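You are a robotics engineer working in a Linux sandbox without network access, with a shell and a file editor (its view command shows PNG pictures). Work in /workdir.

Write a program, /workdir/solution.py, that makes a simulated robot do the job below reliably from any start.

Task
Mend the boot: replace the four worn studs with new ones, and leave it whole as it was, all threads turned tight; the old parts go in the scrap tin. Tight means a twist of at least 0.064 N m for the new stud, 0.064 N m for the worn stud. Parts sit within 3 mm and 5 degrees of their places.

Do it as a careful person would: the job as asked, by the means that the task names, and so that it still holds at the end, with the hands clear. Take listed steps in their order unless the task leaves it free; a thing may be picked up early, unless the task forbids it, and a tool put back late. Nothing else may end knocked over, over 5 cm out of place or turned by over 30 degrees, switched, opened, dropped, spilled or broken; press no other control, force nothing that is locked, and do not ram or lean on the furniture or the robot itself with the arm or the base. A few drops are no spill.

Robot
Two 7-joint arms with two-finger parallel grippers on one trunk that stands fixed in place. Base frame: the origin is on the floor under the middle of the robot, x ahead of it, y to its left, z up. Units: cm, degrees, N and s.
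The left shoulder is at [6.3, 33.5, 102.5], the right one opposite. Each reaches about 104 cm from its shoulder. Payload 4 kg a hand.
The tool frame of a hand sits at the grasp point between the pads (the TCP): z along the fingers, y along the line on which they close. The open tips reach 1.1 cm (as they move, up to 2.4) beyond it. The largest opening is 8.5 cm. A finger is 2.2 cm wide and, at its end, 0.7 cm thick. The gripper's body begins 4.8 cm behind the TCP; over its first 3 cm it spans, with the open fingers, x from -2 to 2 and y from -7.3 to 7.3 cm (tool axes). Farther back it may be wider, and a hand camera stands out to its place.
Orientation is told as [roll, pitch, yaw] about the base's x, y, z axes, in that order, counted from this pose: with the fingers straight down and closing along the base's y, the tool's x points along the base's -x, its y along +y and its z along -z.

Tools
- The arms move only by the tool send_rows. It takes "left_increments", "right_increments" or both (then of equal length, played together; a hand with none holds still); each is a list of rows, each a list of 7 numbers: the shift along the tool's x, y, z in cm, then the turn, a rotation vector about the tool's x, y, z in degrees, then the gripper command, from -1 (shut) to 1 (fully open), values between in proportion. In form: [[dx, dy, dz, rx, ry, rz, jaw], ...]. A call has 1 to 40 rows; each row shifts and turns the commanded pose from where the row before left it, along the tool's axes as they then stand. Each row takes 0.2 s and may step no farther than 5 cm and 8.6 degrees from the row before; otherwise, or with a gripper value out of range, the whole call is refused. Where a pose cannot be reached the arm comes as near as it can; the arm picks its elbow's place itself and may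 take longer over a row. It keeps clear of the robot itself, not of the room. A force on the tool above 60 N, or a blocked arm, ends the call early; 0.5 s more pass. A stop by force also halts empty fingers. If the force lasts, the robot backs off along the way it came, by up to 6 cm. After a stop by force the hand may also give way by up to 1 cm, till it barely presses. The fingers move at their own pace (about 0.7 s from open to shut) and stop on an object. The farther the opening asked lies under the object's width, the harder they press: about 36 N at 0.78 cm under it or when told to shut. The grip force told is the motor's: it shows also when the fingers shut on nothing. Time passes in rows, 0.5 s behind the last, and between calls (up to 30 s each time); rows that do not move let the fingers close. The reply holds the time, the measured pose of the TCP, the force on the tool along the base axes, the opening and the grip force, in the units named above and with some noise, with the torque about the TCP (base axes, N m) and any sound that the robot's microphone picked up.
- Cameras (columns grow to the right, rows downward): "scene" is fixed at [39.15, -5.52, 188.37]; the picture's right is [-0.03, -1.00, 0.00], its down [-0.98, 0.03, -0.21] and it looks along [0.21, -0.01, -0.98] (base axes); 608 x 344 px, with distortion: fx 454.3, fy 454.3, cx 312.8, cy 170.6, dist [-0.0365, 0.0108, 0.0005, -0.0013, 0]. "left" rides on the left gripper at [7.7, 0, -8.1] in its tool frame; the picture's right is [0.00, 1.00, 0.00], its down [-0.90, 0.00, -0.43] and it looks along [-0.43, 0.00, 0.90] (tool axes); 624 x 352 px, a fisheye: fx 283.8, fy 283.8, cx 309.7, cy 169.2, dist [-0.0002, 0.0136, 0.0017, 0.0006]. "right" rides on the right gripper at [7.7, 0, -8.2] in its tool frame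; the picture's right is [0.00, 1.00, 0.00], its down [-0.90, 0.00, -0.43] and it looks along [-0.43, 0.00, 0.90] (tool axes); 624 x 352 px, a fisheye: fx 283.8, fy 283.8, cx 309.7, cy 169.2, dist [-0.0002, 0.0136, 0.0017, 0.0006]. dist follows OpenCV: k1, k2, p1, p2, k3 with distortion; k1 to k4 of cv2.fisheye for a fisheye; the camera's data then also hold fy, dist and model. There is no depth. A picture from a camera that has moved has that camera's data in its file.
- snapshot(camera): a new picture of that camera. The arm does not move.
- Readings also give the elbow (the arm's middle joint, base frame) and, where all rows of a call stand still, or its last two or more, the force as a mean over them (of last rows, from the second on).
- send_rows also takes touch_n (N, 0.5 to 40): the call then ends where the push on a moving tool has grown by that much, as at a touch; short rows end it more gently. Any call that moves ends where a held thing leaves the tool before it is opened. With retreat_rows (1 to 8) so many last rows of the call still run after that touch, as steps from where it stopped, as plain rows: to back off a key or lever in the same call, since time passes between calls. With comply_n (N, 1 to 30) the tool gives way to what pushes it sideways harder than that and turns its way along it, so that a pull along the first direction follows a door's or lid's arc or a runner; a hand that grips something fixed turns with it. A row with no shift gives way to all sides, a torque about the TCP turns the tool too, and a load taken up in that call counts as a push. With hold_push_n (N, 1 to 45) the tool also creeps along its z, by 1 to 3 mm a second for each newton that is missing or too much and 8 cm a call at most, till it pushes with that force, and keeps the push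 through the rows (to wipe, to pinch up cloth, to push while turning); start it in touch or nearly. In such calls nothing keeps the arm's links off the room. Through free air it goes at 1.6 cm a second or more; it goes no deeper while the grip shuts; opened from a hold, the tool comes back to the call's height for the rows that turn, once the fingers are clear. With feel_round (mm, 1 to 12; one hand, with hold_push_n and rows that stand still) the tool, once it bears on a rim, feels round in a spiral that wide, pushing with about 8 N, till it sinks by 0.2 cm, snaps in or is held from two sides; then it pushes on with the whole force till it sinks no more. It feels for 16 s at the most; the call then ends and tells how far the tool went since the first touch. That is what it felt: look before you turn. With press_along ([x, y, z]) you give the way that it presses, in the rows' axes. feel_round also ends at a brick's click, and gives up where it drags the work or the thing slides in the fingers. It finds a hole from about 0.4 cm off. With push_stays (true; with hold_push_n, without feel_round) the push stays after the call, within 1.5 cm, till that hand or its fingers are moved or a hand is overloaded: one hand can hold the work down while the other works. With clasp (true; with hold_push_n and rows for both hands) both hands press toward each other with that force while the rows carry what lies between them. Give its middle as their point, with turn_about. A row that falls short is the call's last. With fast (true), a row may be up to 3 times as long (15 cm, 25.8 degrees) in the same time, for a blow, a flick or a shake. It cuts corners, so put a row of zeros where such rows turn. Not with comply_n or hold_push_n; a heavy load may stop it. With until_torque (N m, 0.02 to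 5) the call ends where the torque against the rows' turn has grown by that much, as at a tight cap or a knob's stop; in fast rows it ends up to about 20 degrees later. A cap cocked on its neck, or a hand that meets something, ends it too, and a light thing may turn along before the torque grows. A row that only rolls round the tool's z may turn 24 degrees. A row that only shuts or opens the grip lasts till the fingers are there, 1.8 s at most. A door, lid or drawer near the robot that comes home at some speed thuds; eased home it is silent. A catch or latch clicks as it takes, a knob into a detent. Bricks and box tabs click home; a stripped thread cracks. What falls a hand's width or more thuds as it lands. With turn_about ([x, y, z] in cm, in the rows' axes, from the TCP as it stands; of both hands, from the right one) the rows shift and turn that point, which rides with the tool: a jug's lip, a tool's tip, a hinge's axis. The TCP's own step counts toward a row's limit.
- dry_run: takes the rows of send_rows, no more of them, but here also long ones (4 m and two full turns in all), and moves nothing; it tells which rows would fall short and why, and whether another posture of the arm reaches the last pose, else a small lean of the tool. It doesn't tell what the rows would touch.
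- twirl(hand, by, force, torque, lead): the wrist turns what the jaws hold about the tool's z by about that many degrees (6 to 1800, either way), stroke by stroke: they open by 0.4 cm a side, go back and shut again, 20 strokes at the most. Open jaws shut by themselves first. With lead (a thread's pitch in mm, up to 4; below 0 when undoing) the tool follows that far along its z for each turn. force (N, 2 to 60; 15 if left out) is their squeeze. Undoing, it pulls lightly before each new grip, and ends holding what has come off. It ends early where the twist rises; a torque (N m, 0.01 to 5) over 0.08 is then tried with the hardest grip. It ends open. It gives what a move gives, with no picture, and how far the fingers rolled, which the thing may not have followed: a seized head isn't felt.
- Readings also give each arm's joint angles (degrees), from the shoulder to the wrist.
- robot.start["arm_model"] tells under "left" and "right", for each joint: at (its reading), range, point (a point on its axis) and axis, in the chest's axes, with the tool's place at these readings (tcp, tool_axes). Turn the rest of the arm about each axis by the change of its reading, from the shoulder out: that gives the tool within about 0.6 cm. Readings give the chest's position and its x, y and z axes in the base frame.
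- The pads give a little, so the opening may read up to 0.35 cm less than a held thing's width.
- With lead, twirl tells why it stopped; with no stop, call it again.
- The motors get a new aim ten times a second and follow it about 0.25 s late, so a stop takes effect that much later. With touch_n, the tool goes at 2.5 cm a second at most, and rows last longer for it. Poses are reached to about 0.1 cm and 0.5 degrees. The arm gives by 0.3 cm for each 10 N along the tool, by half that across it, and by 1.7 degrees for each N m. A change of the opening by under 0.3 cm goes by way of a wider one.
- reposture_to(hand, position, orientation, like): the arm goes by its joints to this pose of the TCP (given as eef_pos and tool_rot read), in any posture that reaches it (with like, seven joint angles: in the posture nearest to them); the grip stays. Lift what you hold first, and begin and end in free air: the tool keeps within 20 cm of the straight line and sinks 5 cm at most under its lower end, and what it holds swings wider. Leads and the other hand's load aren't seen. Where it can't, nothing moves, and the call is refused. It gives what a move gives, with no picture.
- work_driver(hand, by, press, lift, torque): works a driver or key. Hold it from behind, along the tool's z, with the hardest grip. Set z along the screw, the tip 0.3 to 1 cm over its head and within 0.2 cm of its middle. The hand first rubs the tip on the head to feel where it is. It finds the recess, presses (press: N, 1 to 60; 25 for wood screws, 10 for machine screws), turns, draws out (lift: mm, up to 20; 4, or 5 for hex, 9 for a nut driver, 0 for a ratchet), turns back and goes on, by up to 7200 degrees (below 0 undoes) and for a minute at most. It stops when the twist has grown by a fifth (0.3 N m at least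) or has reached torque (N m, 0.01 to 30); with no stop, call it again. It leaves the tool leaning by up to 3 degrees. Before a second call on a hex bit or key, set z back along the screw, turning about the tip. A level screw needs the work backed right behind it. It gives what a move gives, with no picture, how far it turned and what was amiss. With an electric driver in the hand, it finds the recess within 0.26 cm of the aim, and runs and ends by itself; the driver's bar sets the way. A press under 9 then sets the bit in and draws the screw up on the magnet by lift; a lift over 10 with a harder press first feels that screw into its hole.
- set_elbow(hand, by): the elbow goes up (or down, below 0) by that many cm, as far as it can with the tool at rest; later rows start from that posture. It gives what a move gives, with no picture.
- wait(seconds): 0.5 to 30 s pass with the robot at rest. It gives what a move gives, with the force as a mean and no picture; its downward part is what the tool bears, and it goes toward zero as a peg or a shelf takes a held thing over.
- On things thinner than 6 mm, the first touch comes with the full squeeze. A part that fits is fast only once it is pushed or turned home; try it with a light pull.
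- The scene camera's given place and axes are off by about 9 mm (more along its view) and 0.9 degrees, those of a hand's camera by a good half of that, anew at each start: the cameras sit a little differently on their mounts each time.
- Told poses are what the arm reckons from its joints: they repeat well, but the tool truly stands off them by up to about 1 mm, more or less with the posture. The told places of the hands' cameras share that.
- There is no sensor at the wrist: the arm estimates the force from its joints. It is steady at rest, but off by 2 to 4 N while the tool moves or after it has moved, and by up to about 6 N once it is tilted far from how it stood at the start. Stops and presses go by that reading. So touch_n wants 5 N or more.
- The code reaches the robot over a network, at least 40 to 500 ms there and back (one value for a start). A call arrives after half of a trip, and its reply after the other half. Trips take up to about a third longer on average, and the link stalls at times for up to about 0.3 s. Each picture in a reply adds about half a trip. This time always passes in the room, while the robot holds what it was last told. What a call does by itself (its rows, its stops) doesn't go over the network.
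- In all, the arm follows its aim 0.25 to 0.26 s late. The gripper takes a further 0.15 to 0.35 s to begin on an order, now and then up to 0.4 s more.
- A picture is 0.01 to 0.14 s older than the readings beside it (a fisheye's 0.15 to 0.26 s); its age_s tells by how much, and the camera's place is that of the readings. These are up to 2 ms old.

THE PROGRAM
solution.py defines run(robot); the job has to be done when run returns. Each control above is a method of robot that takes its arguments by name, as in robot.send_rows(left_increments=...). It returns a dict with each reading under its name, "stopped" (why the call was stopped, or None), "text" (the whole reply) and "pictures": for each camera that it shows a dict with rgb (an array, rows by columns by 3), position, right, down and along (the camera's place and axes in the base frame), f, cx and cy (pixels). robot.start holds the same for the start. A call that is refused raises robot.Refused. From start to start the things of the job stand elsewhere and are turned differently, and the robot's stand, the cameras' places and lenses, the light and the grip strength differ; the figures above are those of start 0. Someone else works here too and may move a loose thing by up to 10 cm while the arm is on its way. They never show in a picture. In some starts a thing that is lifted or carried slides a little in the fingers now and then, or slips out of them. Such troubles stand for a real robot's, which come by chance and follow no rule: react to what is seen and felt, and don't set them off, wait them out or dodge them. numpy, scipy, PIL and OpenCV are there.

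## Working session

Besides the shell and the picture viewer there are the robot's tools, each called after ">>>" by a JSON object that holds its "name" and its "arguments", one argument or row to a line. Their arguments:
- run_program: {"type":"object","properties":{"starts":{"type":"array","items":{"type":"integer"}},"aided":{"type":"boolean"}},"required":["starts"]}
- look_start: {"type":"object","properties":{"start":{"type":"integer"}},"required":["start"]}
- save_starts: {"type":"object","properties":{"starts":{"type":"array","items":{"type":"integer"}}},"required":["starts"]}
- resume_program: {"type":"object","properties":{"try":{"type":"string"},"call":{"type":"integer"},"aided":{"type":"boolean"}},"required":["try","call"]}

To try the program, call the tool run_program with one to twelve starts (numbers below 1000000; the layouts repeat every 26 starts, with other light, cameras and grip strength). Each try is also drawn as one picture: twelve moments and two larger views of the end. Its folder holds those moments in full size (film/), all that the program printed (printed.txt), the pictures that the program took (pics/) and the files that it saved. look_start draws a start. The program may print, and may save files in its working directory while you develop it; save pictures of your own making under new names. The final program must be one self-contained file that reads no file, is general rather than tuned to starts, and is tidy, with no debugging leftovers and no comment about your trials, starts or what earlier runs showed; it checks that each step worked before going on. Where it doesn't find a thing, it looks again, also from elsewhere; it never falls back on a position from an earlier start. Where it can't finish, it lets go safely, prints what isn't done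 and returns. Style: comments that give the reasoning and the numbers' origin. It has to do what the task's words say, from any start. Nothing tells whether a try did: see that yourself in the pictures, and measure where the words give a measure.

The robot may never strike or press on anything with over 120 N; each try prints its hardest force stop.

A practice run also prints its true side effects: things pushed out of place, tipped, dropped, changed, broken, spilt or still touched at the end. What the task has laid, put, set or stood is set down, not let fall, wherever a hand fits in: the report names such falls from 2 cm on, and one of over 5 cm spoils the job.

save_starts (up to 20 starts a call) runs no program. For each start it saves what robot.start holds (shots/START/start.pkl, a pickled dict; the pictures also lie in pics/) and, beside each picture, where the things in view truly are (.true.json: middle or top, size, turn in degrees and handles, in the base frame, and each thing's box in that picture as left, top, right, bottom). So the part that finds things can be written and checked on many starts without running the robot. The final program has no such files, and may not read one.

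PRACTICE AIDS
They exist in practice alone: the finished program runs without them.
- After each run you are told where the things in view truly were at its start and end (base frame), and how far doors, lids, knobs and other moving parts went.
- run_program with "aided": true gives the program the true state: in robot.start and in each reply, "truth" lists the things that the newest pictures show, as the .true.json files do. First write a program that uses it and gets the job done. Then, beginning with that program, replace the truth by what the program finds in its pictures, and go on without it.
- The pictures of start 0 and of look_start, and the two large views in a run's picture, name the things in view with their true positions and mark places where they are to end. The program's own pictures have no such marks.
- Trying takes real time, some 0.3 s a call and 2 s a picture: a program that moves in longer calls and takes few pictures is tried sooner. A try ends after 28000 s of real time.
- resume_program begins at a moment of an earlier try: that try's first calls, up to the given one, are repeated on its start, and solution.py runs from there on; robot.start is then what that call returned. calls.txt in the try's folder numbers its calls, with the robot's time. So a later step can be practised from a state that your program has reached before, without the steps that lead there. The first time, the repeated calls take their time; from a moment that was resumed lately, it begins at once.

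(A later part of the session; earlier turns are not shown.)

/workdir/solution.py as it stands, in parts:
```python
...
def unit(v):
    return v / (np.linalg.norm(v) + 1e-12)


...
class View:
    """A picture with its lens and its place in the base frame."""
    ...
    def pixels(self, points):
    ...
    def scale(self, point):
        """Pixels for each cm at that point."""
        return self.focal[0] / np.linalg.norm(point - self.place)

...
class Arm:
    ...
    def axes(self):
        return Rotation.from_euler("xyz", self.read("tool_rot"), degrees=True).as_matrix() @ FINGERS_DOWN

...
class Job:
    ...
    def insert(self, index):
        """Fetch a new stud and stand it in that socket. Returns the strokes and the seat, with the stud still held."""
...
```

>>> {"name": "run_program", "arguments": {
  "starts": [124,125,126,127,128,129,130,131,132,133,134,135]
}}

```text
start 124: the program ran to its end; ended at 1427 s after 588 calls; force stops 0; side effects: none; picture: runs/026_start124/film.png
truly, at the start (base frame, cm): new stud middle [68.1, -34.6, 76.3], turned -31.0 degrees; new stud middle [57.4, -39.2, 76.3], turned 26.0 degrees; new stud middle [67.2, -41.0, 76.3], turned 167.0 degrees; new stud middle [49.6, -33.6, 76.3], turned -156.0 degrees; new stud middle [60.0, 5.0, 91.4], turned -90.0 degrees; new stud middle [64.0, 5.0, 91.4], turned -90.0 degrees; worn stud middle [59.2, -8.1, 91.0], turned -90.0 degrees; worn stud middle [64.8, -8.1, 91.0], turned -90.0 degrees; worn stud middle [59.3, -13.7, 91.0], turned -90.0 degrees; worn stud middle [64.3, -13.7, 91.0], turned -90.0 degrees; scrap tin top [63.0, 18.1, 75.4], turned -82.0 degrees; rugby boot middle [61.9, -5.8, 85.9], turned -90.0 degrees; stud block middle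 [60.5, -30.0, 75.9], turned -90.0 degrees
truly, at the end (base frame, cm): new stud middle [64.8, -8.0, 91.4], turned -148.0 degrees; new stud middle [59.1, -13.5, 91.5], turned -117.0 degrees; new stud middle [59.2, -7.9, 91.5], turned 46.0 degrees; new stud middle [64.1, -13.6, 91.5], turned 72.0 degrees; new stud middle [60.3, 5.2, 91.4], turned -91.0 degrees; new stud middle [64.3, 5.1, 91.4], turned -91.0 degrees; worn stud middle [60.7, 17.7, 76.2], turned 143.0 degrees; worn stud middle [65.5, 17.9, 76.2], turned 152.0 degrees; worn stud middle [62.7, 20.2, 76.2], turned -172.0 degrees; worn stud middle [65.1, 20.6, 76.2], turned 161.0 degrees; scrap tin top [63.0, 18.1, 75.4], turned -82.0 degrees
Done: four new studs are tight and the four worn ones are in the tin.

start 125: the program ran to its end; ended at 1664 s after 687 calls; force stops 0; side effects: none; picture: runs/026_start125/film.png
truly, at the start (base frame, cm): new stud middle [55.4, -0.1, 76.3], turned 57.0 degrees; new stud middle [79.6, -18.8, 76.3], turned -74.0 degrees; new stud middle [63.2, -36.9, 76.3], turned 112.0 degrees; new stud middle [54.7, -32.4, 76.3], turned -35.0 degrees; new stud middle [65.0, 10.0, 91.4], turned -90.0 degrees; new stud middle [69.0, 10.0, 91.4], turned -90.0 degrees; worn stud middle [64.2, -3.1, 91.0], turned -90.0 degrees; worn stud middle [69.8, -3.1, 91.0], turned -90.0 degrees; worn stud middle [64.3, -8.7, 91.0], turned -90.0 degrees; worn stud middle [69.3, -8.7, 91.0], turned -90.0 degrees; scrap tin top [62.1, 22.4, 75.4], turned -86.0 degrees; rugby boot middle [66.9, -0.8, 85.9], turned -90.0 degrees; stud block middle [65.5, -25.0, 75.9], turned -90.0 degrees; scrap tin middle [62.1, 22.4, 76.4], turned -86.0 degrees; iron boot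 jack middle [67.0, 1.0, 82.0], turned -90.0 degrees
truly, at the end (base frame, cm): new stud middle [64.2, -2.9, 91.5], turned 160.0 degrees; new stud middle [64.2, -8.5, 91.5], turned 38.0 degrees; new stud middle [69.8, -3.0, 91.4], turned -66.0 degrees; new stud middle [69.2, -8.6, 91.5], turned -158.0 degrees; new stud middle [65.3, 10.2, 91.4], turned -91.0 degrees; new stud middle [69.3, 10.1, 91.4], turned -91.0 degrees; worn stud middle [59.8, 22.2, 76.2], turned 162.0 degrees; worn stud middle [61.2, 24.8, 76.2], turned -49.0 degrees; worn stud middle [64.4, 22.1, 76.2], turned 132.0 degrees; worn stud middle [63.7, 23.9, 76.3], turned 122.0 degrees; scrap tin top [62.1, 22.4, 75.4], turned -86.0 degrees
Done: four new studs are tight and the four worn ones are in the tin.

start 126: the program ran to its end; ended at 1561 s after 606 calls; force stops 0; side effects: none; picture: runs/026_start126/film.png
truly, at the start (base frame, cm): new stud middle [51.4, -17.6, 76.3], turned -18.0 degrees; new stud middle [58.7, -44.6, 76.3], turned -103.0 degrees; new stud middle [53.0, -29.3, 76.3], turned -149.0 degrees; new stud middle [73.5, -16.1, 76.3], turned -88.0 degrees; new stud middle [60.0, 0.0, 91.4], turned -90.0 degrees; new stud middle [64.0, 0.0, 91.4], turned -90.0 degrees; worn stud middle [59.2, -13.1, 91.0], turned -90.0 degrees; worn stud middle [64.8, -13.1, 91.0], turned -90.0 degrees; worn stud middle [59.3, -18.7, 91.0], turned -90.0 degrees; worn stud middle [64.3, -18.7, 91.0], turned -90.0 degrees; scrap tin top [57.9, 13.6, 75.4], turned -95.0 degrees; rugby boot middle [61.9, -10.8, 85.9], turned -90.0 degrees; scrap tin middle [57.9, 13.6, 76.4], turned -95.0 degrees; iron boot jack middle [62.0, -9.0, 82.0], turned -90.0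 degrees
truly, at the end (base frame, cm): new stud middle [59.3, -13.0, 91.5], turned -48.0 degrees; new stud middle [64.2, -18.7, 91.5], turned 112.0 degrees; new stud middle [59.2, -18.6, 91.5], turned 91.0 degrees; new stud middle [60.4, 0.1, 91.4], turned -91.0 degrees; new stud middle [64.4, 0.0, 91.4], turned -91.0 degrees; worn stud middle [58.0, 13.6, 76.2], turned 165.0 degrees; worn stud middle [55.4, 11.3, 76.2], turned 168.0 degrees; worn stud middle [55.8, 16.3, 76.2], turned 175.0 degrees; worn stud middle [60.9, 16.4, 76.2], turned 177.0 degrees
Done: four new studs are tight and the four worn ones are in the tin.

start 127: the program ran to its end; ended at 1758 s after 620 calls; force stops 0; side effects: none; picture: runs/026_start127/film.png
truly, at the start (base frame, cm): new stud middle [62.0, -22.5, 76.3], turned -15.0 degrees; new stud middle [52.2, -10.1, 76.3], turned -84.0 degrees; new stud middle [72.7, -12.1, 76.3], turned -122.0 degrees; new stud middle [60.0, 20.0, 91.4], turned -90.0 degrees; new stud middle [64.0, 20.0, 91.4], turned -90.0 degrees; worn stud middle [59.2, 6.9, 91.0], turned -90.0 degrees; worn stud middle [64.8, 6.9, 91.0], turned -90.0 degrees; worn stud middle [59.3, 1.3, 91.0], turned -90.0 degrees; worn stud middle [64.3, 1.3, 91.0], turned -90.0 degrees; scrap tin top [57.9, 32.6, 75.4], turned -88.0 degrees; rugby boot middle [61.9, 9.2, 85.9], turned -90.0 degrees; iron boot jack middle [62.0, 11.0, 82.0], turned -90.0 degrees
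truly, at the end (base frame, cm): new stud middle [64.1, 1.4, 91.5], turned 134.0 degrees; new stud middle [59.1, 1.5, 91.5], turned 116.0 degrees; new stud middle [59.2, 7.1, 91.5], turned -45.0 degrees; new stud middle [64.8, 7.0, 91.4], turned -120.0 degrees; new stud middle [60.4, 20.2, 91.4], turned -92.0 degrees; new stud middle [64.4, 20.1, 91.4], turned -92.0 degrees; worn stud middle [55.6, 32.5, 76.2], turned 168.0 degrees; worn stud middle [60.5, 35.2, 76.2], turned 170.0 degrees; worn stud middle [58.1, 30.2, 76.2], turned 139.0 degrees; worn stud middle [58.0, 35.1, 76.2], turned 171.0 degrees; scrap tin top [57.9, 32.6, 75.4], turned -88.0 degrees
Done: four new studs are tight and the four worn ones are in the tin.

start 128: the program ran to its end; ended at 1541 s after 641 calls; force stops 0; side effects: none; picture: runs/026_start128/film.png
truly, at the start (base frame, cm): new stud middle [65.9, 45.1, 76.3], turned 14.0 degrees; new stud middle [68.5, 33.9, 76.3], turned -61.0 degrees; new stud middle [74.6, 17.5, 76.3], turned 75.0 degrees; new stud middle [80.0, 21.0, 76.3], turned 100.0 degrees; new stud middle [42.4, 49.5, 91.4], turned -45.0 degrees; new stud middle [45.2, 52.4, 91.4], turned -45.0 degrees; worn stud middle [51.1, 39.7, 91.0], turned -45.0 degrees; worn stud middle [55.1, 43.7, 91.0], turned -45.0 degrees; worn stud middle [55.1, 35.8, 91.0], turned -45.0 degrees; worn stud middle [58.7, 39.3, 91.0], turned -45.0 degrees; scrap tin top [31.3, 57.6, 75.4], turned -47.0 degrees; rugby boot middle [51.4, 43.3, 85.9], turned -45.0 degrees; iron boot jack middle [50.2, 44.6, 82.0], turned -45.0 degrees; scrap tin middle [31.3, 57.6, 76.4], turned -47.0 degrees
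truly, at the end (base frame, cm): new stud middle [55.0, 43.8, 91.5], turned -162.0 degrees; new stud middle [50.9, 39.9, 91.5], turned -180.0 degrees; new stud middle [58.5, 39.4, 91.5], turned -53.0 degrees; new stud middle [54.9, 36.0, 91.5], turned 74.0 degrees; new stud middle [42.4, 50.0, 91.4], turned -46.0 degrees; new stud middle [45.3, 52.7, 91.4], turned -46.0 degrees; worn stud middle [29.5, 56.0, 76.2], turned -123.0 degrees; worn stud middle [33.2, 59.5, 76.2], turned -138.0 degrees; worn stud middle [29.6, 59.5, 76.2], turned -121.0 degrees; worn stud middle [33.1, 55.8, 76.2], turned -152.0 degrees; scrap tin top [31.3, 57.6, 75.4], turned -47.0 degrees; scrap tin middle [31.3, 57.6, 76.4], turned -47.0 degrees
Removing the near toe stud: it found no way there; nothing moved
Done: four new studs are tight and the four worn ones are in the tin.

start 129: the program ran to its end; ended at 1618 s after 631 calls; force stops 0; side effects: none; picture: runs/026_start129/film.png
truly, at the start (base frame, cm): new stud middle [69.2, -8.1, 76.3], turned -112.0 degrees; new stud middle [66.0, -23.5, 76.3], turned -65.0 degrees; new stud middle [47.5, 10.9, 76.3], turned -60.0 degrees; new stud middle [44.9, -25.3, 76.3], turned -145.0 degrees; new stud middle [55.0, 15.0, 91.4], turned -90.0 degrees; new stud middle [59.0, 15.0, 91.4], turned -90.0 degrees; worn stud middle [54.2, 1.9, 91.0], turned -90.0 degrees; worn stud middle [59.8, 1.9, 91.0], turned -90.0 degrees; worn stud middle [54.3, -3.7, 91.0], turned -90.0 degrees; worn stud middle [59.3, -3.7, 91.0], turned -90.0 degrees; scrap tin top [52.4, 28.4, 75.4], turned -81.0 degrees; rugby boot middle [56.9, 4.2, 85.9], turned -90.0 degrees; stud block middle [55.5, -20.0, 75.9], turned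 -90.0 degrees; iron boot jack middle [57.0, 6.0, 82.0], turned -90.0 degrees
truly, at the end (base frame, cm): new stud middle [54.2, -3.5, 91.5], turned 107.0 degrees; new stud middle [59.8, 1.9, 91.4], turned 172.0 degrees; new stud middle [54.2, 2.1, 91.5], turned -146.0 degrees; new stud middle [59.2, -3.6, 91.5], turned 84.0 degrees; new stud middle [55.3, 15.1, 91.4], turned -91.0 degrees; new stud middle [59.3, 15.1, 91.4], turned -91.0 degrees; worn stud middle [50.2, 28.1, 76.2], turned 173.0 degrees; worn stud middle [55.1, 28.8, 76.2], turned 174.0 degrees; worn stud middle [52.2, 30.8, 76.2], turned -171.0 degrees; worn stud middle [52.9, 25.9, 76.2], turned -177.0 degrees; scrap tin top [52.4, 28.4, 75.4], turned -81.0 degrees
Done: four new studs are tight and the four worn ones are in the tin.

start 130: the program ran to its end; ended at 1697 s after 715 calls; force stops 0; side effects: none; picture: runs/026_start130/film.png
truly, at the start (base frame, cm): new stud middle [56.2, -29.8, 76.3], turned 22.0 degrees; new stud middle [72.4, -4.1, 76.3], turned 47.0 degrees; new stud middle [68.7, -19.5, 76.3], turned -29.0 degrees; new stud middle [49.2, -19.3, 76.3], turned -147.0 degrees; new stud middle [60.0, 15.0, 91.4], turned -90.0 degrees; new stud middle [64.0, 15.0, 91.4], turned -90.0 degrees; worn stud middle [59.2, 1.9, 91.0], turned -90.0 degrees; worn stud middle [64.8, 1.9, 91.0], turned -90.0 degrees; worn stud middle [59.3, -3.7, 91.0], turned -90.0 degrees; worn stud middle [64.3, -3.7, 91.0], turned -90.0 degrees; scrap tin top [60.7, 28.2, 75.4], turned -96.0 degrees; rugby boot middle [61.9, 4.2, 85.9], turned -90.0 degrees; iron boot jack middle [62.0, 6.0, 82.0], turned -90.0 degrees; scrap tin middle [60.7, 28.2, 76.4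], turned -96.0 degrees
truly, at the end (base frame, cm): new stud middle [59.1, -3.5, 91.5], turned -101.0 degrees; new stud middle [59.2, 2.1, 91.5], turned 121.0 degrees; new stud middle [64.8, 1.9, 91.4], turned -158.0 degrees; new stud middle [64.1, -3.6, 91.5], turned 75.0 degrees; new stud middle [60.4, 15.2, 91.4], turned -92.0 degrees; new stud middle [64.4, 15.1, 91.4], turned -92.0 degrees; worn stud middle [63.1, 27.9, 76.2], turned 173.0 degrees; worn stud middle [58.2, 28.4, 76.2], turned 172.0 degrees; worn stud middle [60.9, 30.6, 76.2], turned -174.0 degrees; worn stud middle [60.4, 25.7, 76.2], turned -89.0 degrees; scrap tin top [60.7, 28.2, 75.4], turned -96.0 degrees
Fitting the near middle stud: there is no stud between the fingers
Done: four new studs are tight and the four worn ones are in the tin.

start 131: the program ran to its end; ended at 1534 s after 603 calls; force stops 0; side effects: none; picture: runs/026_start131/film.png
truly, at the start (base frame, cm): new stud middle [73.0, -35.2, 76.3], turned 2.0 degrees; new stud middle [62.1, -37.0, 76.3], turned 100.0 degrees; new stud middle [54.1, -25.6, 76.3], turned -85.0 degrees; new stud middle [70.8, -20.7, 76.3], turned 120.0 degrees; new stud middle [65.0, 5.0, 91.4], turned -90.0 degrees; new stud middle [69.0, 5.0, 91.4], turned -90.0 degrees; worn stud middle [64.2, -8.1, 91.0], turned -90.0 degrees; worn stud middle [69.8, -8.1, 91.0], turned -90.0 degrees; worn stud middle [64.3, -13.7, 91.0], turned -90.0 degrees; worn stud middle [69.3, -13.7, 91.0], turned -90.0 degrees; scrap tin top [63.6, 18.2, 75.4], turned -84.0 degrees; rugby boot middle [66.9, -5.8, 85.9], turned -90.0 degrees; iron boot jack middle [67.0, -4.0, 82.0], turned -90.0 degrees; scrap tin middle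 [63.6, 18.2, 76.4], turned -84.0 degrees
truly, at the end (base frame, cm): new stud middle [69.8, -8.1, 91.4], turned -114.0 degrees; new stud middle [64.1, -13.5, 91.5], turned 66.0 degrees; new stud middle [69.1, -13.7, 91.5], turned 129.0 degrees; new stud middle [64.2, -7.9, 91.5], turned -48.0 degrees; new stud middle [65.4, 5.2, 91.4], turned -92.0 degrees; new stud middle [69.4, 5.0, 91.4], turned -92.0 degrees; worn stud middle [61.1, 18.1, 76.2], turned 166.0 degrees; worn stud middle [62.9, 20.7, 76.2], turned 163.0 degrees; worn stud middle [66.3, 18.2, 76.2], turned 135.0 degrees; worn stud middle [63.5, 15.8, 76.2], turned 107.0 degrees; scrap tin top [63.6, 18.2, 75.4], turned -84.0 degrees
Done: four new studs are tight and the four worn ones are in the tin.

start 132: the program ran to its end; ended at 1744 s after 702 calls; force stops 0; side effects: none; picture: runs/026_start132/film.png
truly, at the start (base frame, cm): new stud middle [58.9, -15.3, 76.3], turned -168.0 degrees; new stud middle [56.9, -33.9, 76.3], turned 76.0 degrees; new stud middle [53.6, -24.3, 76.3], turned 104.0 degrees; new stud middle [72.1, -18.1, 76.3], turned -59.0 degrees; new stud middle [65.0, 10.0, 91.4], turned -90.0 degrees; new stud middle [69.0, 10.0, 91.4], turned -90.0 degrees; worn stud middle [64.2, -3.1, 91.0], turned -90.0 degrees; worn stud middle [69.8, -3.1, 91.0], turned -90.0 degrees; worn stud middle [64.3, -8.7, 91.0], turned -90.0 degrees; worn stud middle [69.3, -8.7, 91.0], turned -90.0 degrees; scrap tin top [67.7, 23.0, 75.4], turned -91.0 degrees
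truly, at the end (base frame, cm): new stud middle [64.2, -3.0, 91.5], turned 61.0 degrees; new stud middle [64.1, -8.6, 91.5], turned -50.0 degrees; new stud middle [69.1, -8.8, 91.5], turned -29.0 degrees; new stud middle [69.8, -3.2, 91.4], turned -63.0 degrees; new stud middle [65.4, 10.0, 91.4], turned -92.0 degrees; new stud middle [69.4, 9.9, 91.4], turned -92.0 degrees; worn stud middle [70.7, 22.3, 76.2], turned 173.0 degrees; worn stud middle [67.1, 25.2, 76.2], turned -83.0 degrees; worn stud middle [64.2, 22.6, 76.3], turned 108.0 degrees; worn stud middle [69.2, 24.6, 76.3], turned 74.0 degrees; scrap tin top [67.7, 22.9, 75.4], turned -92.0 degrees
Done: four new studs are tight and the four worn ones are in the tin.

start 133: the program ran to its end; ended at 1809 s after 718 calls; force stops 0; side effects: none; picture: runs/026_start133/film.png
truly, at the start (base frame, cm): new stud middle [61.0, -46.9, 76.3], turned -86.0 degrees; new stud middle [77.7, -18.1, 76.3], turned 47.0 degrees; new stud middle [77.7, -35.3, 76.3], turned 62.0 degrees; new stud middle [74.7, -26.6, 76.3], turned 111.0 degrees; new stud middle [65.0, 0.0, 91.4], turned -90.0 degrees; new stud middle [69.0, 0.0, 91.4], turned -90.0 degrees; worn stud middle [64.2, -13.1, 91.0], turned -90.0 degrees; worn stud middle [69.8, -13.1, 91.0], turned -90.0 degrees; worn stud middle [64.3, -18.7, 91.0], turned -90.0 degrees; worn stud middle [69.3, -18.7, 91.0], turned -90.0 degrees; scrap tin top [64.8, 14.3, 75.4], turned -90.0 degrees
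truly, at the end (base frame, cm): new stud middle [69.1, -18.7, 91.5], turned 152.0 degrees; new stud middle [69.8, -13.1, 91.4], turned 59.0 degrees; new stud middle [64.2, -12.9, 91.5], turned 71.0 degrees; new stud middle [64.1, -18.5, 91.5], turned -49.0 degrees; new stud middle [65.4, 0.2, 91.4], turned -92.0 degrees; new stud middle [69.4, 0.0, 91.4], turned -92.0 degrees; worn stud middle [62.3, 14.3, 76.2], turned 141.0 degrees; worn stud middle [64.9, 11.9, 76.2], turned -175.0 degrees; worn stud middle [67.1, 14.1, 76.2], turned 166.0 degrees; worn stud middle [64.7, 16.5, 76.2], turned -167.0 degrees; scrap tin top [64.8, 14.3, 75.4], turned -90.0 degrees
Fitting the near middle stud: the right hand did not get there (stopped in row 1 (right hand): the held thing left the tool; the commanded pose is now the measured one)
Done: four new studs are tight and the four worn ones are in the tin.

start 134: the program ran to its end; ended at 1444 s after 582 calls; force stops 0; side effects: none; picture: runs/026_start134/film.png
truly, at the start (base frame, cm): new stud middle [54.9, -7.0, 76.3], turned -117.0 degrees; new stud middle [56.3, -37.0, 76.3], turned 41.0 degrees; new stud middle [57.1, -32.6, 76.3], turned 110.0 degrees; new stud middle [75.6, -38.6, 76.3], turned 61.0 degrees; new stud middle [65.0, 0.0, 91.4], turned -90.0 degrees; new stud middle [69.0, 0.0, 91.4], turned -90.0 degrees; worn stud middle [64.2, -13.1, 91.0], turned -90.0 degrees; worn stud middle [69.8, -13.1, 91.0], turned -90.0 degrees; worn stud middle [64.3, -18.7, 91.0], turned -90.0 degrees; worn stud middle [69.3, -18.7, 91.0], turned -90.0 degrees; scrap tin top [67.3, 14.2, 75.4], turned -90.0 degrees; rugby boot middle [66.9, -10.8, 85.9], turned -90.0 degrees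; scrap tin middle [67.3, 14.2, 76.4], turned -90.0 degrees; iron boot jack middle [67.0, -9.0, 82.0], turned -90.0 degrees
truly, at the end (base frame, cm): new stud middle [69.7, -12.9, 91.5], turned -28.0 degrees; new stud middle [69.1, -18.5, 91.5], turned -92.0 degrees; new stud middle [64.1, -18.4, 91.5], turned -25.0 degrees; new stud middle [64.1, -12.8, 91.5], turned -65.0 degrees; new stud middle [65.1, 0.3, 91.4], turned -91.0 degrees; new stud middle [69.1, 0.2, 91.4], turned -91.0 degrees; worn stud middle [67.1, 14.2, 76.2], turned 162.0 degrees; worn stud middle [65.0, 12.1, 76.2], turned -173.0 degrees; worn stud middle [64.7, 16.7, 76.2], turned 166.0 degrees; worn stud middle [69.7, 16.8, 76.2], turned 158.0 degrees; scrap tin top [67.3, 14.2, 75.4], turned -90.0 degrees
Done: four new studs are tight and the four worn ones are in the tin.

start 135: the program ran to its end; ended at 1615 s after 713 calls; force stops 0; side effects: none; picture: runs/026_start135/film.png
truly, at the start (base frame, cm): new stud middle [46.7, 14.5, 76.3], turned 131.0 degrees; new stud middle [61.0, -6.2, 76.3], turned -4.0 degrees; new stud middle [69.4, -5.1, 76.3], turned -127.0 degrees; new stud middle [53.7, -27.3, 76.3], turned 85.0 degrees; new stud middle [55.0, 20.0, 91.4], turned -90.0 degrees; new stud middle [59.0, 20.0, 91.4], turned -90.0 degrees; worn stud middle [54.2, 6.9, 91.0], turned -90.0 degrees; worn stud middle [59.8, 6.9, 91.0], turned -90.0 degrees; worn stud middle [54.3, 1.3, 91.0], turned -90.0 degrees; worn stud middle [59.3, 1.3, 91.0], turned -90.0 degrees; scrap tin top [55.0, 32.3, 75.4], turned -92.0 degrees; rugby boot middle [56.9, 9.2, 85.9], turned -90.0 degrees; stud block middle [55.5, -15.0, 75.9], turned -90.0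 degrees; iron boot jack middle [57.0, 11.0, 82.0], turned -90.0 degrees
truly, at the end (base frame, cm): new stud middle [54.2, 7.0, 91.5], turned 43.0 degrees; new stud middle [59.8, 6.9, 91.4], turned -114.0 degrees; new stud middle [54.1, 1.4, 91.5], turned 33.0 degrees; new stud middle [59.1, 1.3, 91.5], turned -40.0 degrees; new stud middle [55.3, 20.1, 91.4], turned -92.0 degrees; new stud middle [59.3, 20.0, 91.4], turned -92.0 degrees; worn stud middle [52.6, 32.4, 76.2], turned 167.0 degrees; worn stud middle [57.7, 34.8, 76.2], turned 175.0 degrees; worn stud middle [55.1, 34.9, 76.2], turned 174.0 degrees
Fitting the near toe stud: the left hand did not get there (stopped in row 13 (left hand): the held thing left the tool; the commanded pose is now the measured one)
Fitting the far toe stud: the right hand did not get there (stopped in row 8 (right hand): the held thing left the tool; the commanded pose is now the measured one)
Done: four new studs are tight and the four worn ones are in the tin.
```

```bash
cd /workdir && cp solution.py solution_run026.py; ls runs/026_start126 runs/026_start126/film; ls runs/026_start126/pics | wc -l; ls runs/026_start126/pics | tail -6; tail -8 runs/026_start126/calls.txt | cut -c1-200
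```

```text
runs/026_start126:
calls.txt
film
film.png
pics
printed.txt
solution.py

runs/026_start126/film:
00_0s.png
01_51s.png
02_86s.png
03_145s.png
04_245s.png
05_347s.png
06_539s.png
07_704s.png
08_875s.png
09_1080s.png
10_1262s.png
11_1561s.png
198
609_right.json
609_right.png
618_right.json
618_right.png
665_right.json
665_right.png
599 1538.8 s send_rows
600 1550.0 s twirl
601 1551.7 s send_rows
602 1553.4 s send_rows
603 1553.7 s snapshot
604 1555.5 s send_rows
605 1556.7 s send_rows
606 1560.8 s send_rows
```

View /workdir/runs/026_start126/film.png

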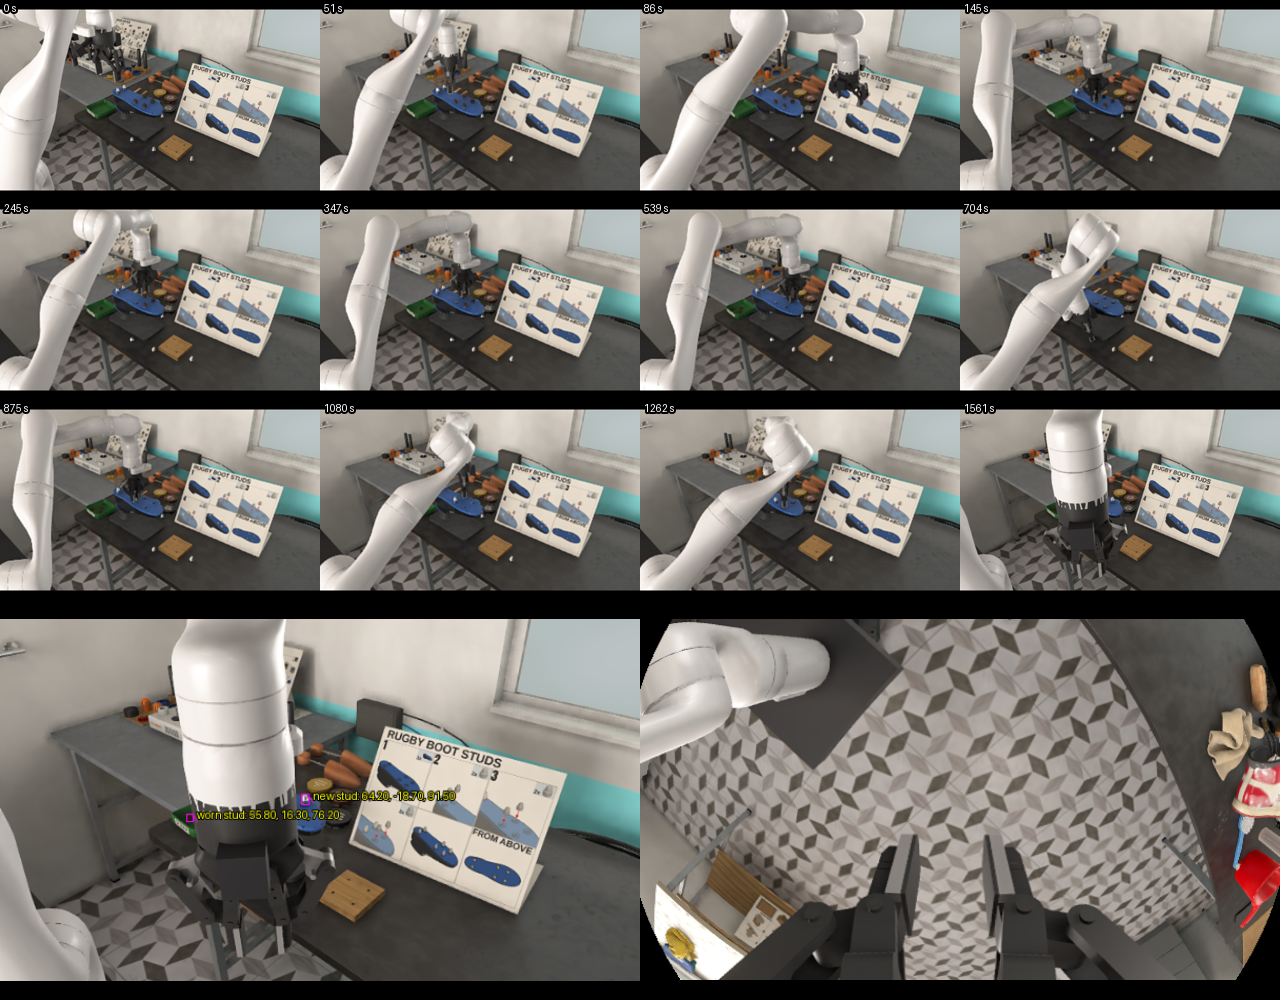

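```bash
cd /workdir && cat > /tmp/endm.py <<'E'
import glob,json,cv2,numpy as np,sys
sys.path.insert(0,'/workdir')
import solution as S
tins={124:(63.0,18.1),125:(62.1,22.4),126:(57.9,13.6),127:(57.9,32.6),128:(31.3,57.6),129:(52.4,28.4),130:(60.7,28.2),131:(63.6,18.2),132:(67.7,22.9),133:(64.8,14.3),134:(67.3,14.2),135:(55.0,32.3)}
seats={124:(62,-10.9),125:(67,-5.9),126:(62,-15.9),127:(62,4.1),128:(55,39.6),129:(57,-.9),130:(62,-.9),131:(67,-10.9),132:(67,-5.9),133:(67,-15.9),134:(67,-15.9),135:(57,4.1)}
def load(p):
    d=json.load(open(p[:-4]+'.json')); d['rgb']=cv2.imread(p)[...,::-1]; return S.View(d)
def crop(v,pt,half,lab):
    c=v.pixels(pt); h=int(half*v.scale(pt))
    im=cv2.getRectSubPix(v.rgb[...,::-1].astype(np.uint8).copy(),(2*h,2*h),(float(c[0]),float(c[1])))
    im=cv2.resize(im,(250,250),interpolation=cv2.INTER_CUBIC); cv2.putText(im,lab,(3,16),0,.55,(0,255,255),2); return im
A=[];B=[]
for s in tins:
    ps=sorted(glob.glob(f'runs/026_start{s}/pics/*_[lr]*.png'))
    A.append(crop(load(ps[-1]),np.array([*seats[s],91.]),6.5,f'{s} '+ps[-1].split('/')[-1][:3]))
    t=np.array([*tins[s],76.])
    best=None
    for p in ps[3:]:
        v=load(p)
        if np.linalg.norm(v.place[:2]-t[:2])<12 and v.axes[:,2]@S.unit(t-v.place)>.9: best=p,v
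    B.append(crop(best[1],t,8,f'{s} '+best[0].split('/')[-1][:3]))
for n,X in (('sole',A),('tin',B)):
    cv2.imwrite(f'/tmp/end_{n}.png',np.vstack([np.hstack(X[i:i+4]) for i in (0,4,8)]))
E
python /tmp/endm.py
```

```text
(no output)
```

View /tmp/end_sole.png

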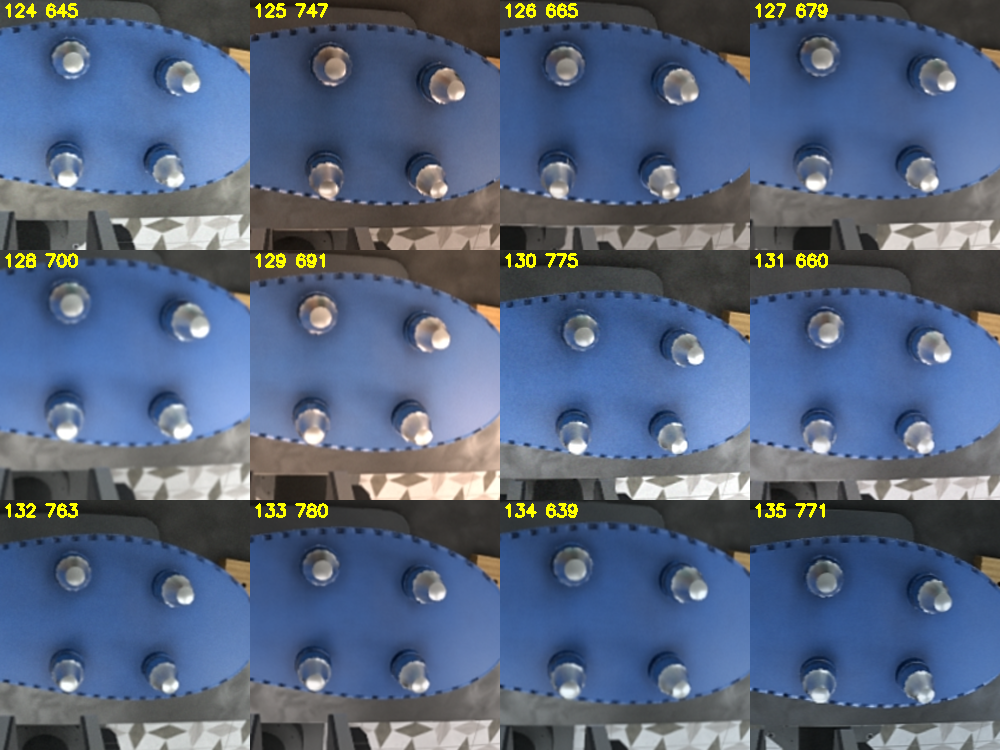

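View /tmp/end_tin.png

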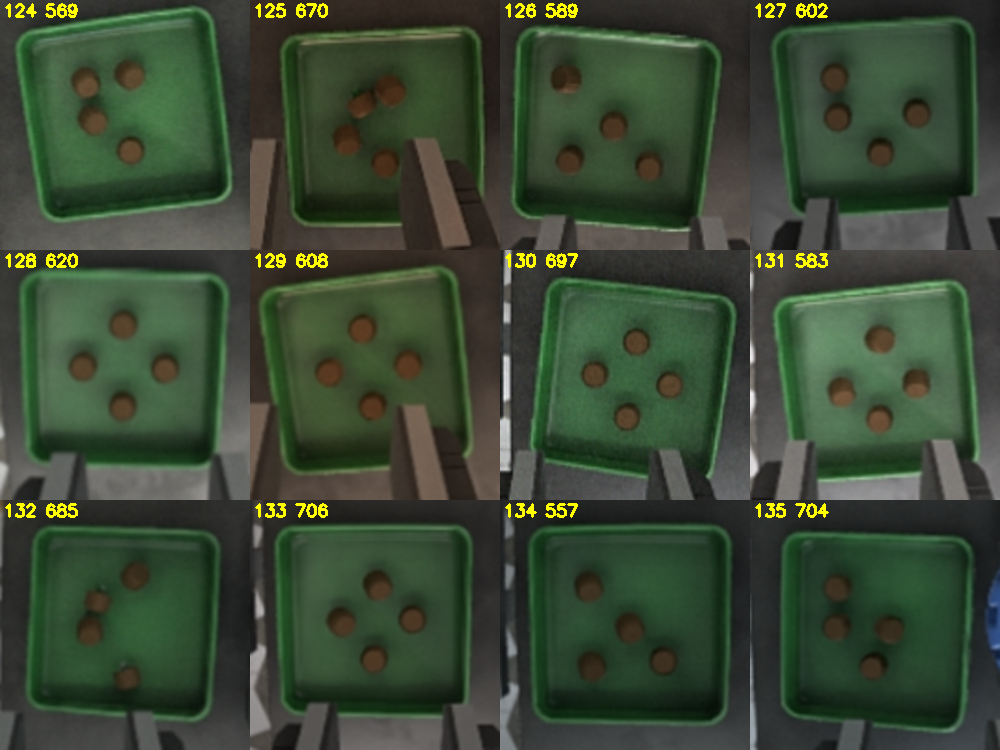

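```bash
cd /workdir && for s in 128 130 133 135; do echo == $s; cat runs/026_start$s/printed.txt | cut -c1-160; awk '{print $4}' runs/026_start$s/calls.txt | sort | uniq -c | tr '\n' ' '; echo; grep -n "reposture\|twirl" runs/026_start$s/calls.txt | cut -d: -f2- | cut -c1-40 | tr '\n' ';'; echo; done; ls runs/026_start130/pics/*.png | sed 's/.*\///;s/_.*//' | tr '\n' ' '
```

```text
== 128
Removing the near toe stud: it found no way there; nothing moved
Done: four new studs are tight and the four worn ones are in the tin.
      5 reposture_to     528 send_rows      99 snapshot       8 twirl 
1 5.7 s reposture_to;2 19.4 s reposture_to;98 216.7 s reposture_to;161 365.8 s reposture_to;219 506.4 s reposture_to;369 884.6 s twirl;374 905.1 s twirl;445 1075.0 s twirl;450 1094.7 s twirl;547 1312.6 s twirl;553 1334.0 s twirl;626 1506.5 s twirl;634 1531.0 s twirl;
== 130
Fitting the near middle stud: there is no stud between the fingers
Done: four new studs are tight and the four worn ones are in the tin.
      3 reposture_to     589 send_rows     115 snapshot       8 twirl 
1 5.0 s reposture_to;2 8.0 s reposture_to;307 733.1 s reposture_to;465 1085.3 s twirl;473 1108.6 s twirl;545 1284.8 s twirl;551 1305.7 s twirl;622 1469.9 s twirl;629 1492.0 s twirl;701 1664.1 s twirl;709 1686.9 s twirl;
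== 133
Fitting the near middle stud: the right hand did not get there (stopped in row 1 (right hand): the held thing left the tool; the commanded pose is now the measu
Done: four new studs are tight and the four worn ones are in the tin.
      2 reposture_to     588 send_rows     120 snapshot       8 twirl 
1 8.5 s reposture_to;2 13.9 s reposture_to;376 943.4 s twirl;381 963.5 s twirl;529 1338.0 s twirl;536 1360.6 s twirl;631 1578.9 s twirl;636 1600.7 s twirl;707 1777.4 s twirl;712 1797.6 s twirl;
== 135
Fitting the near toe stud: the left hand did not get there (stopped in row 13 (left hand): the held thing left the tool; the commanded pose is now the measured 
Fitting the far toe stud: the right hand did not get there (stopped in row 8 (right hand): the held thing left the tool; the commanded pose is now the measured 
Done: four new studs are tight and the four worn ones are in the tin.
      3 reposture_to     579 send_rows     123 snapshot       8 twirl 
1 4.6 s reposture_to;2 9.0 s reposture_to;366 809.2 s twirl;373 831.0 s twirl;468 1076.9 s twirl;473 1098.2 s twirl;585 1331.3 s twirl;590 1350.0 s twirl;609 1382.6 s reposture_to;702 1585.7 s twirl;707 1605.2 s twirl;
000 000 000 004 007 011 014 016 018 021 023 027 030 032 034 037 039 042 044 046 049 051 053 056 058 064 112 114 118 121 127 130 175 177 181 184 189 193 234 236 239 242 248 251 322 324 327 330 335 338 340 342 344 346 348 350 352 359 362 373 375 377 379 381 383 385 387 392 395 398 400 422 425 428 444 447 450 469 472 475 484 532 534 536 538 540 542 544 546 550 553 556 566 613 615 617 619 621 623 625 627 631 634 637 646 693 695 697 699 701 703 705 707 711 714 717 728 775 
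```

```bash
cd /workdir && sed -n 322,345p runs/026_start130/calls.txt | tr '\n' ';'; python - <<'E'
import cv2,glob,numpy as np
ims=[]
for n in (350,359,362,383,392,400):
    p=glob.glob(f'runs/026_start130/pics/{n}_*.png')[0]
    im=cv2.imread(p); cv2.putText(im,p.split('/')[-1],(60,20),0,.6,(0,255,255),2); ims.append(im)
cv2.imwrite('/tmp/m130.png',np.vstack([np.hstack(ims[i:i+2]) for i in (0,2,4)]))
E
```

```text
322 780.0 s send_rows;323 783.6 s send_rows;324 783.7 s snapshot;325 785.6 s send_rows;326 785.7 s snapshot;327 788.0 s send_rows;328 788.1 s snapshot;329 790.1 s send_rows;330 790.1 s snapshot;331 791.9 s send_rows;332 792.0 s snapshot;333 794.0 s send_rows;334 794.0 s snapshot;335 796.0 s send_rows;336 796.1 s snapshot;337 798.1 s send_rows;338 798.1 s snapshot;339 803.7 s send_rows;340 807.1 s send_rows;341 808.5 s send_rows;342 808.5 s snapshot;343 810.3 s send_rows;344 812.4 s send_rows;345 812.5 s snapshot;
```

View /tmp/m130.png

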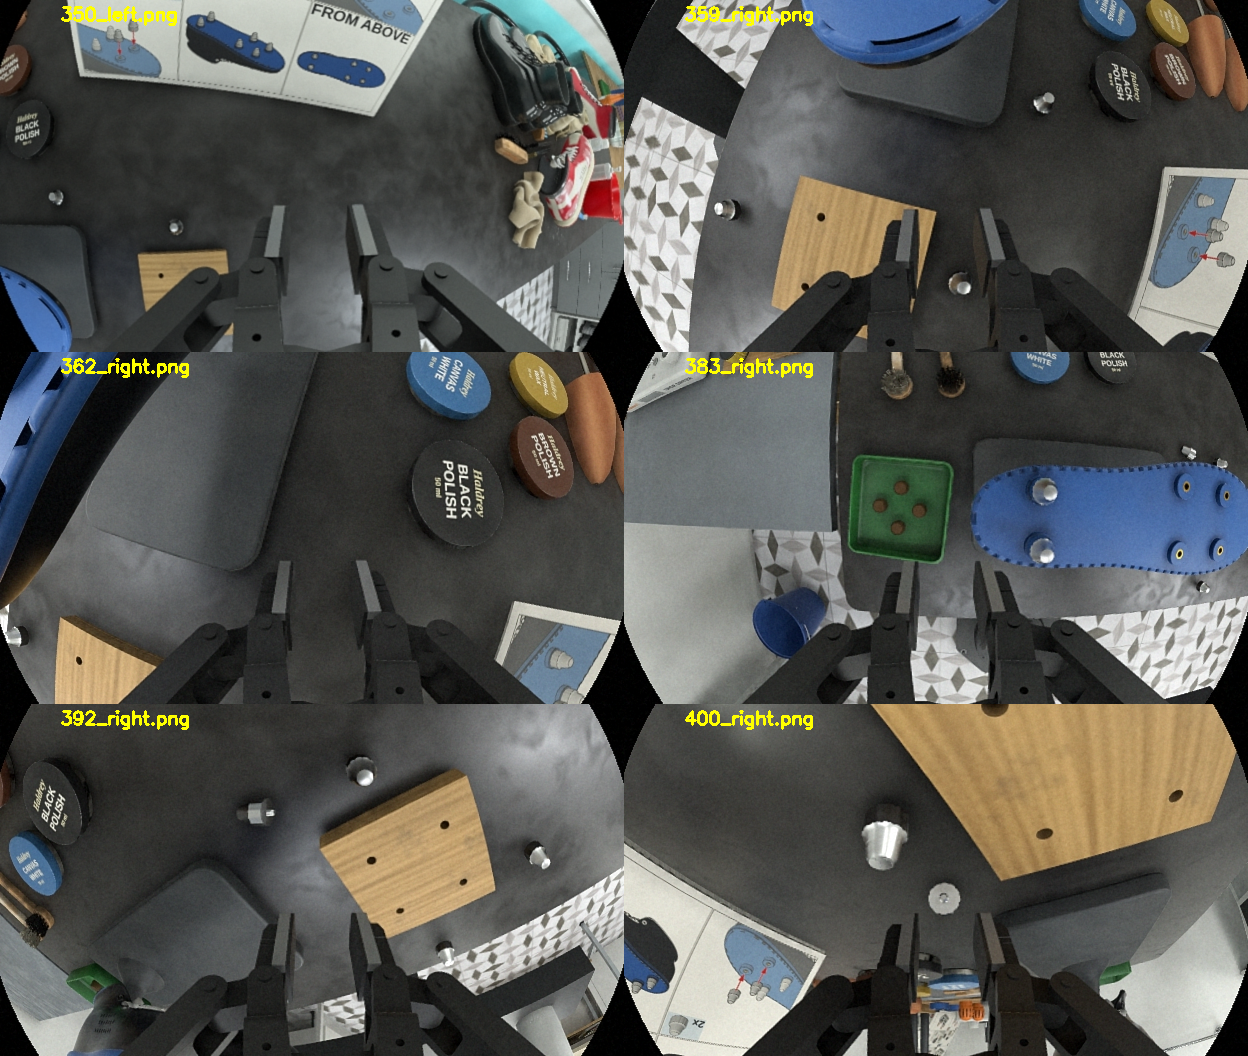

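```bash
cd /workdir && cmp solution.py runs/026_start135/solution.py && echo "same file as tested"; grep -n "open(\|pickle\|truth\|imwrite\|np.save\|np.load" solution.py
```

```text
same file as tested
```

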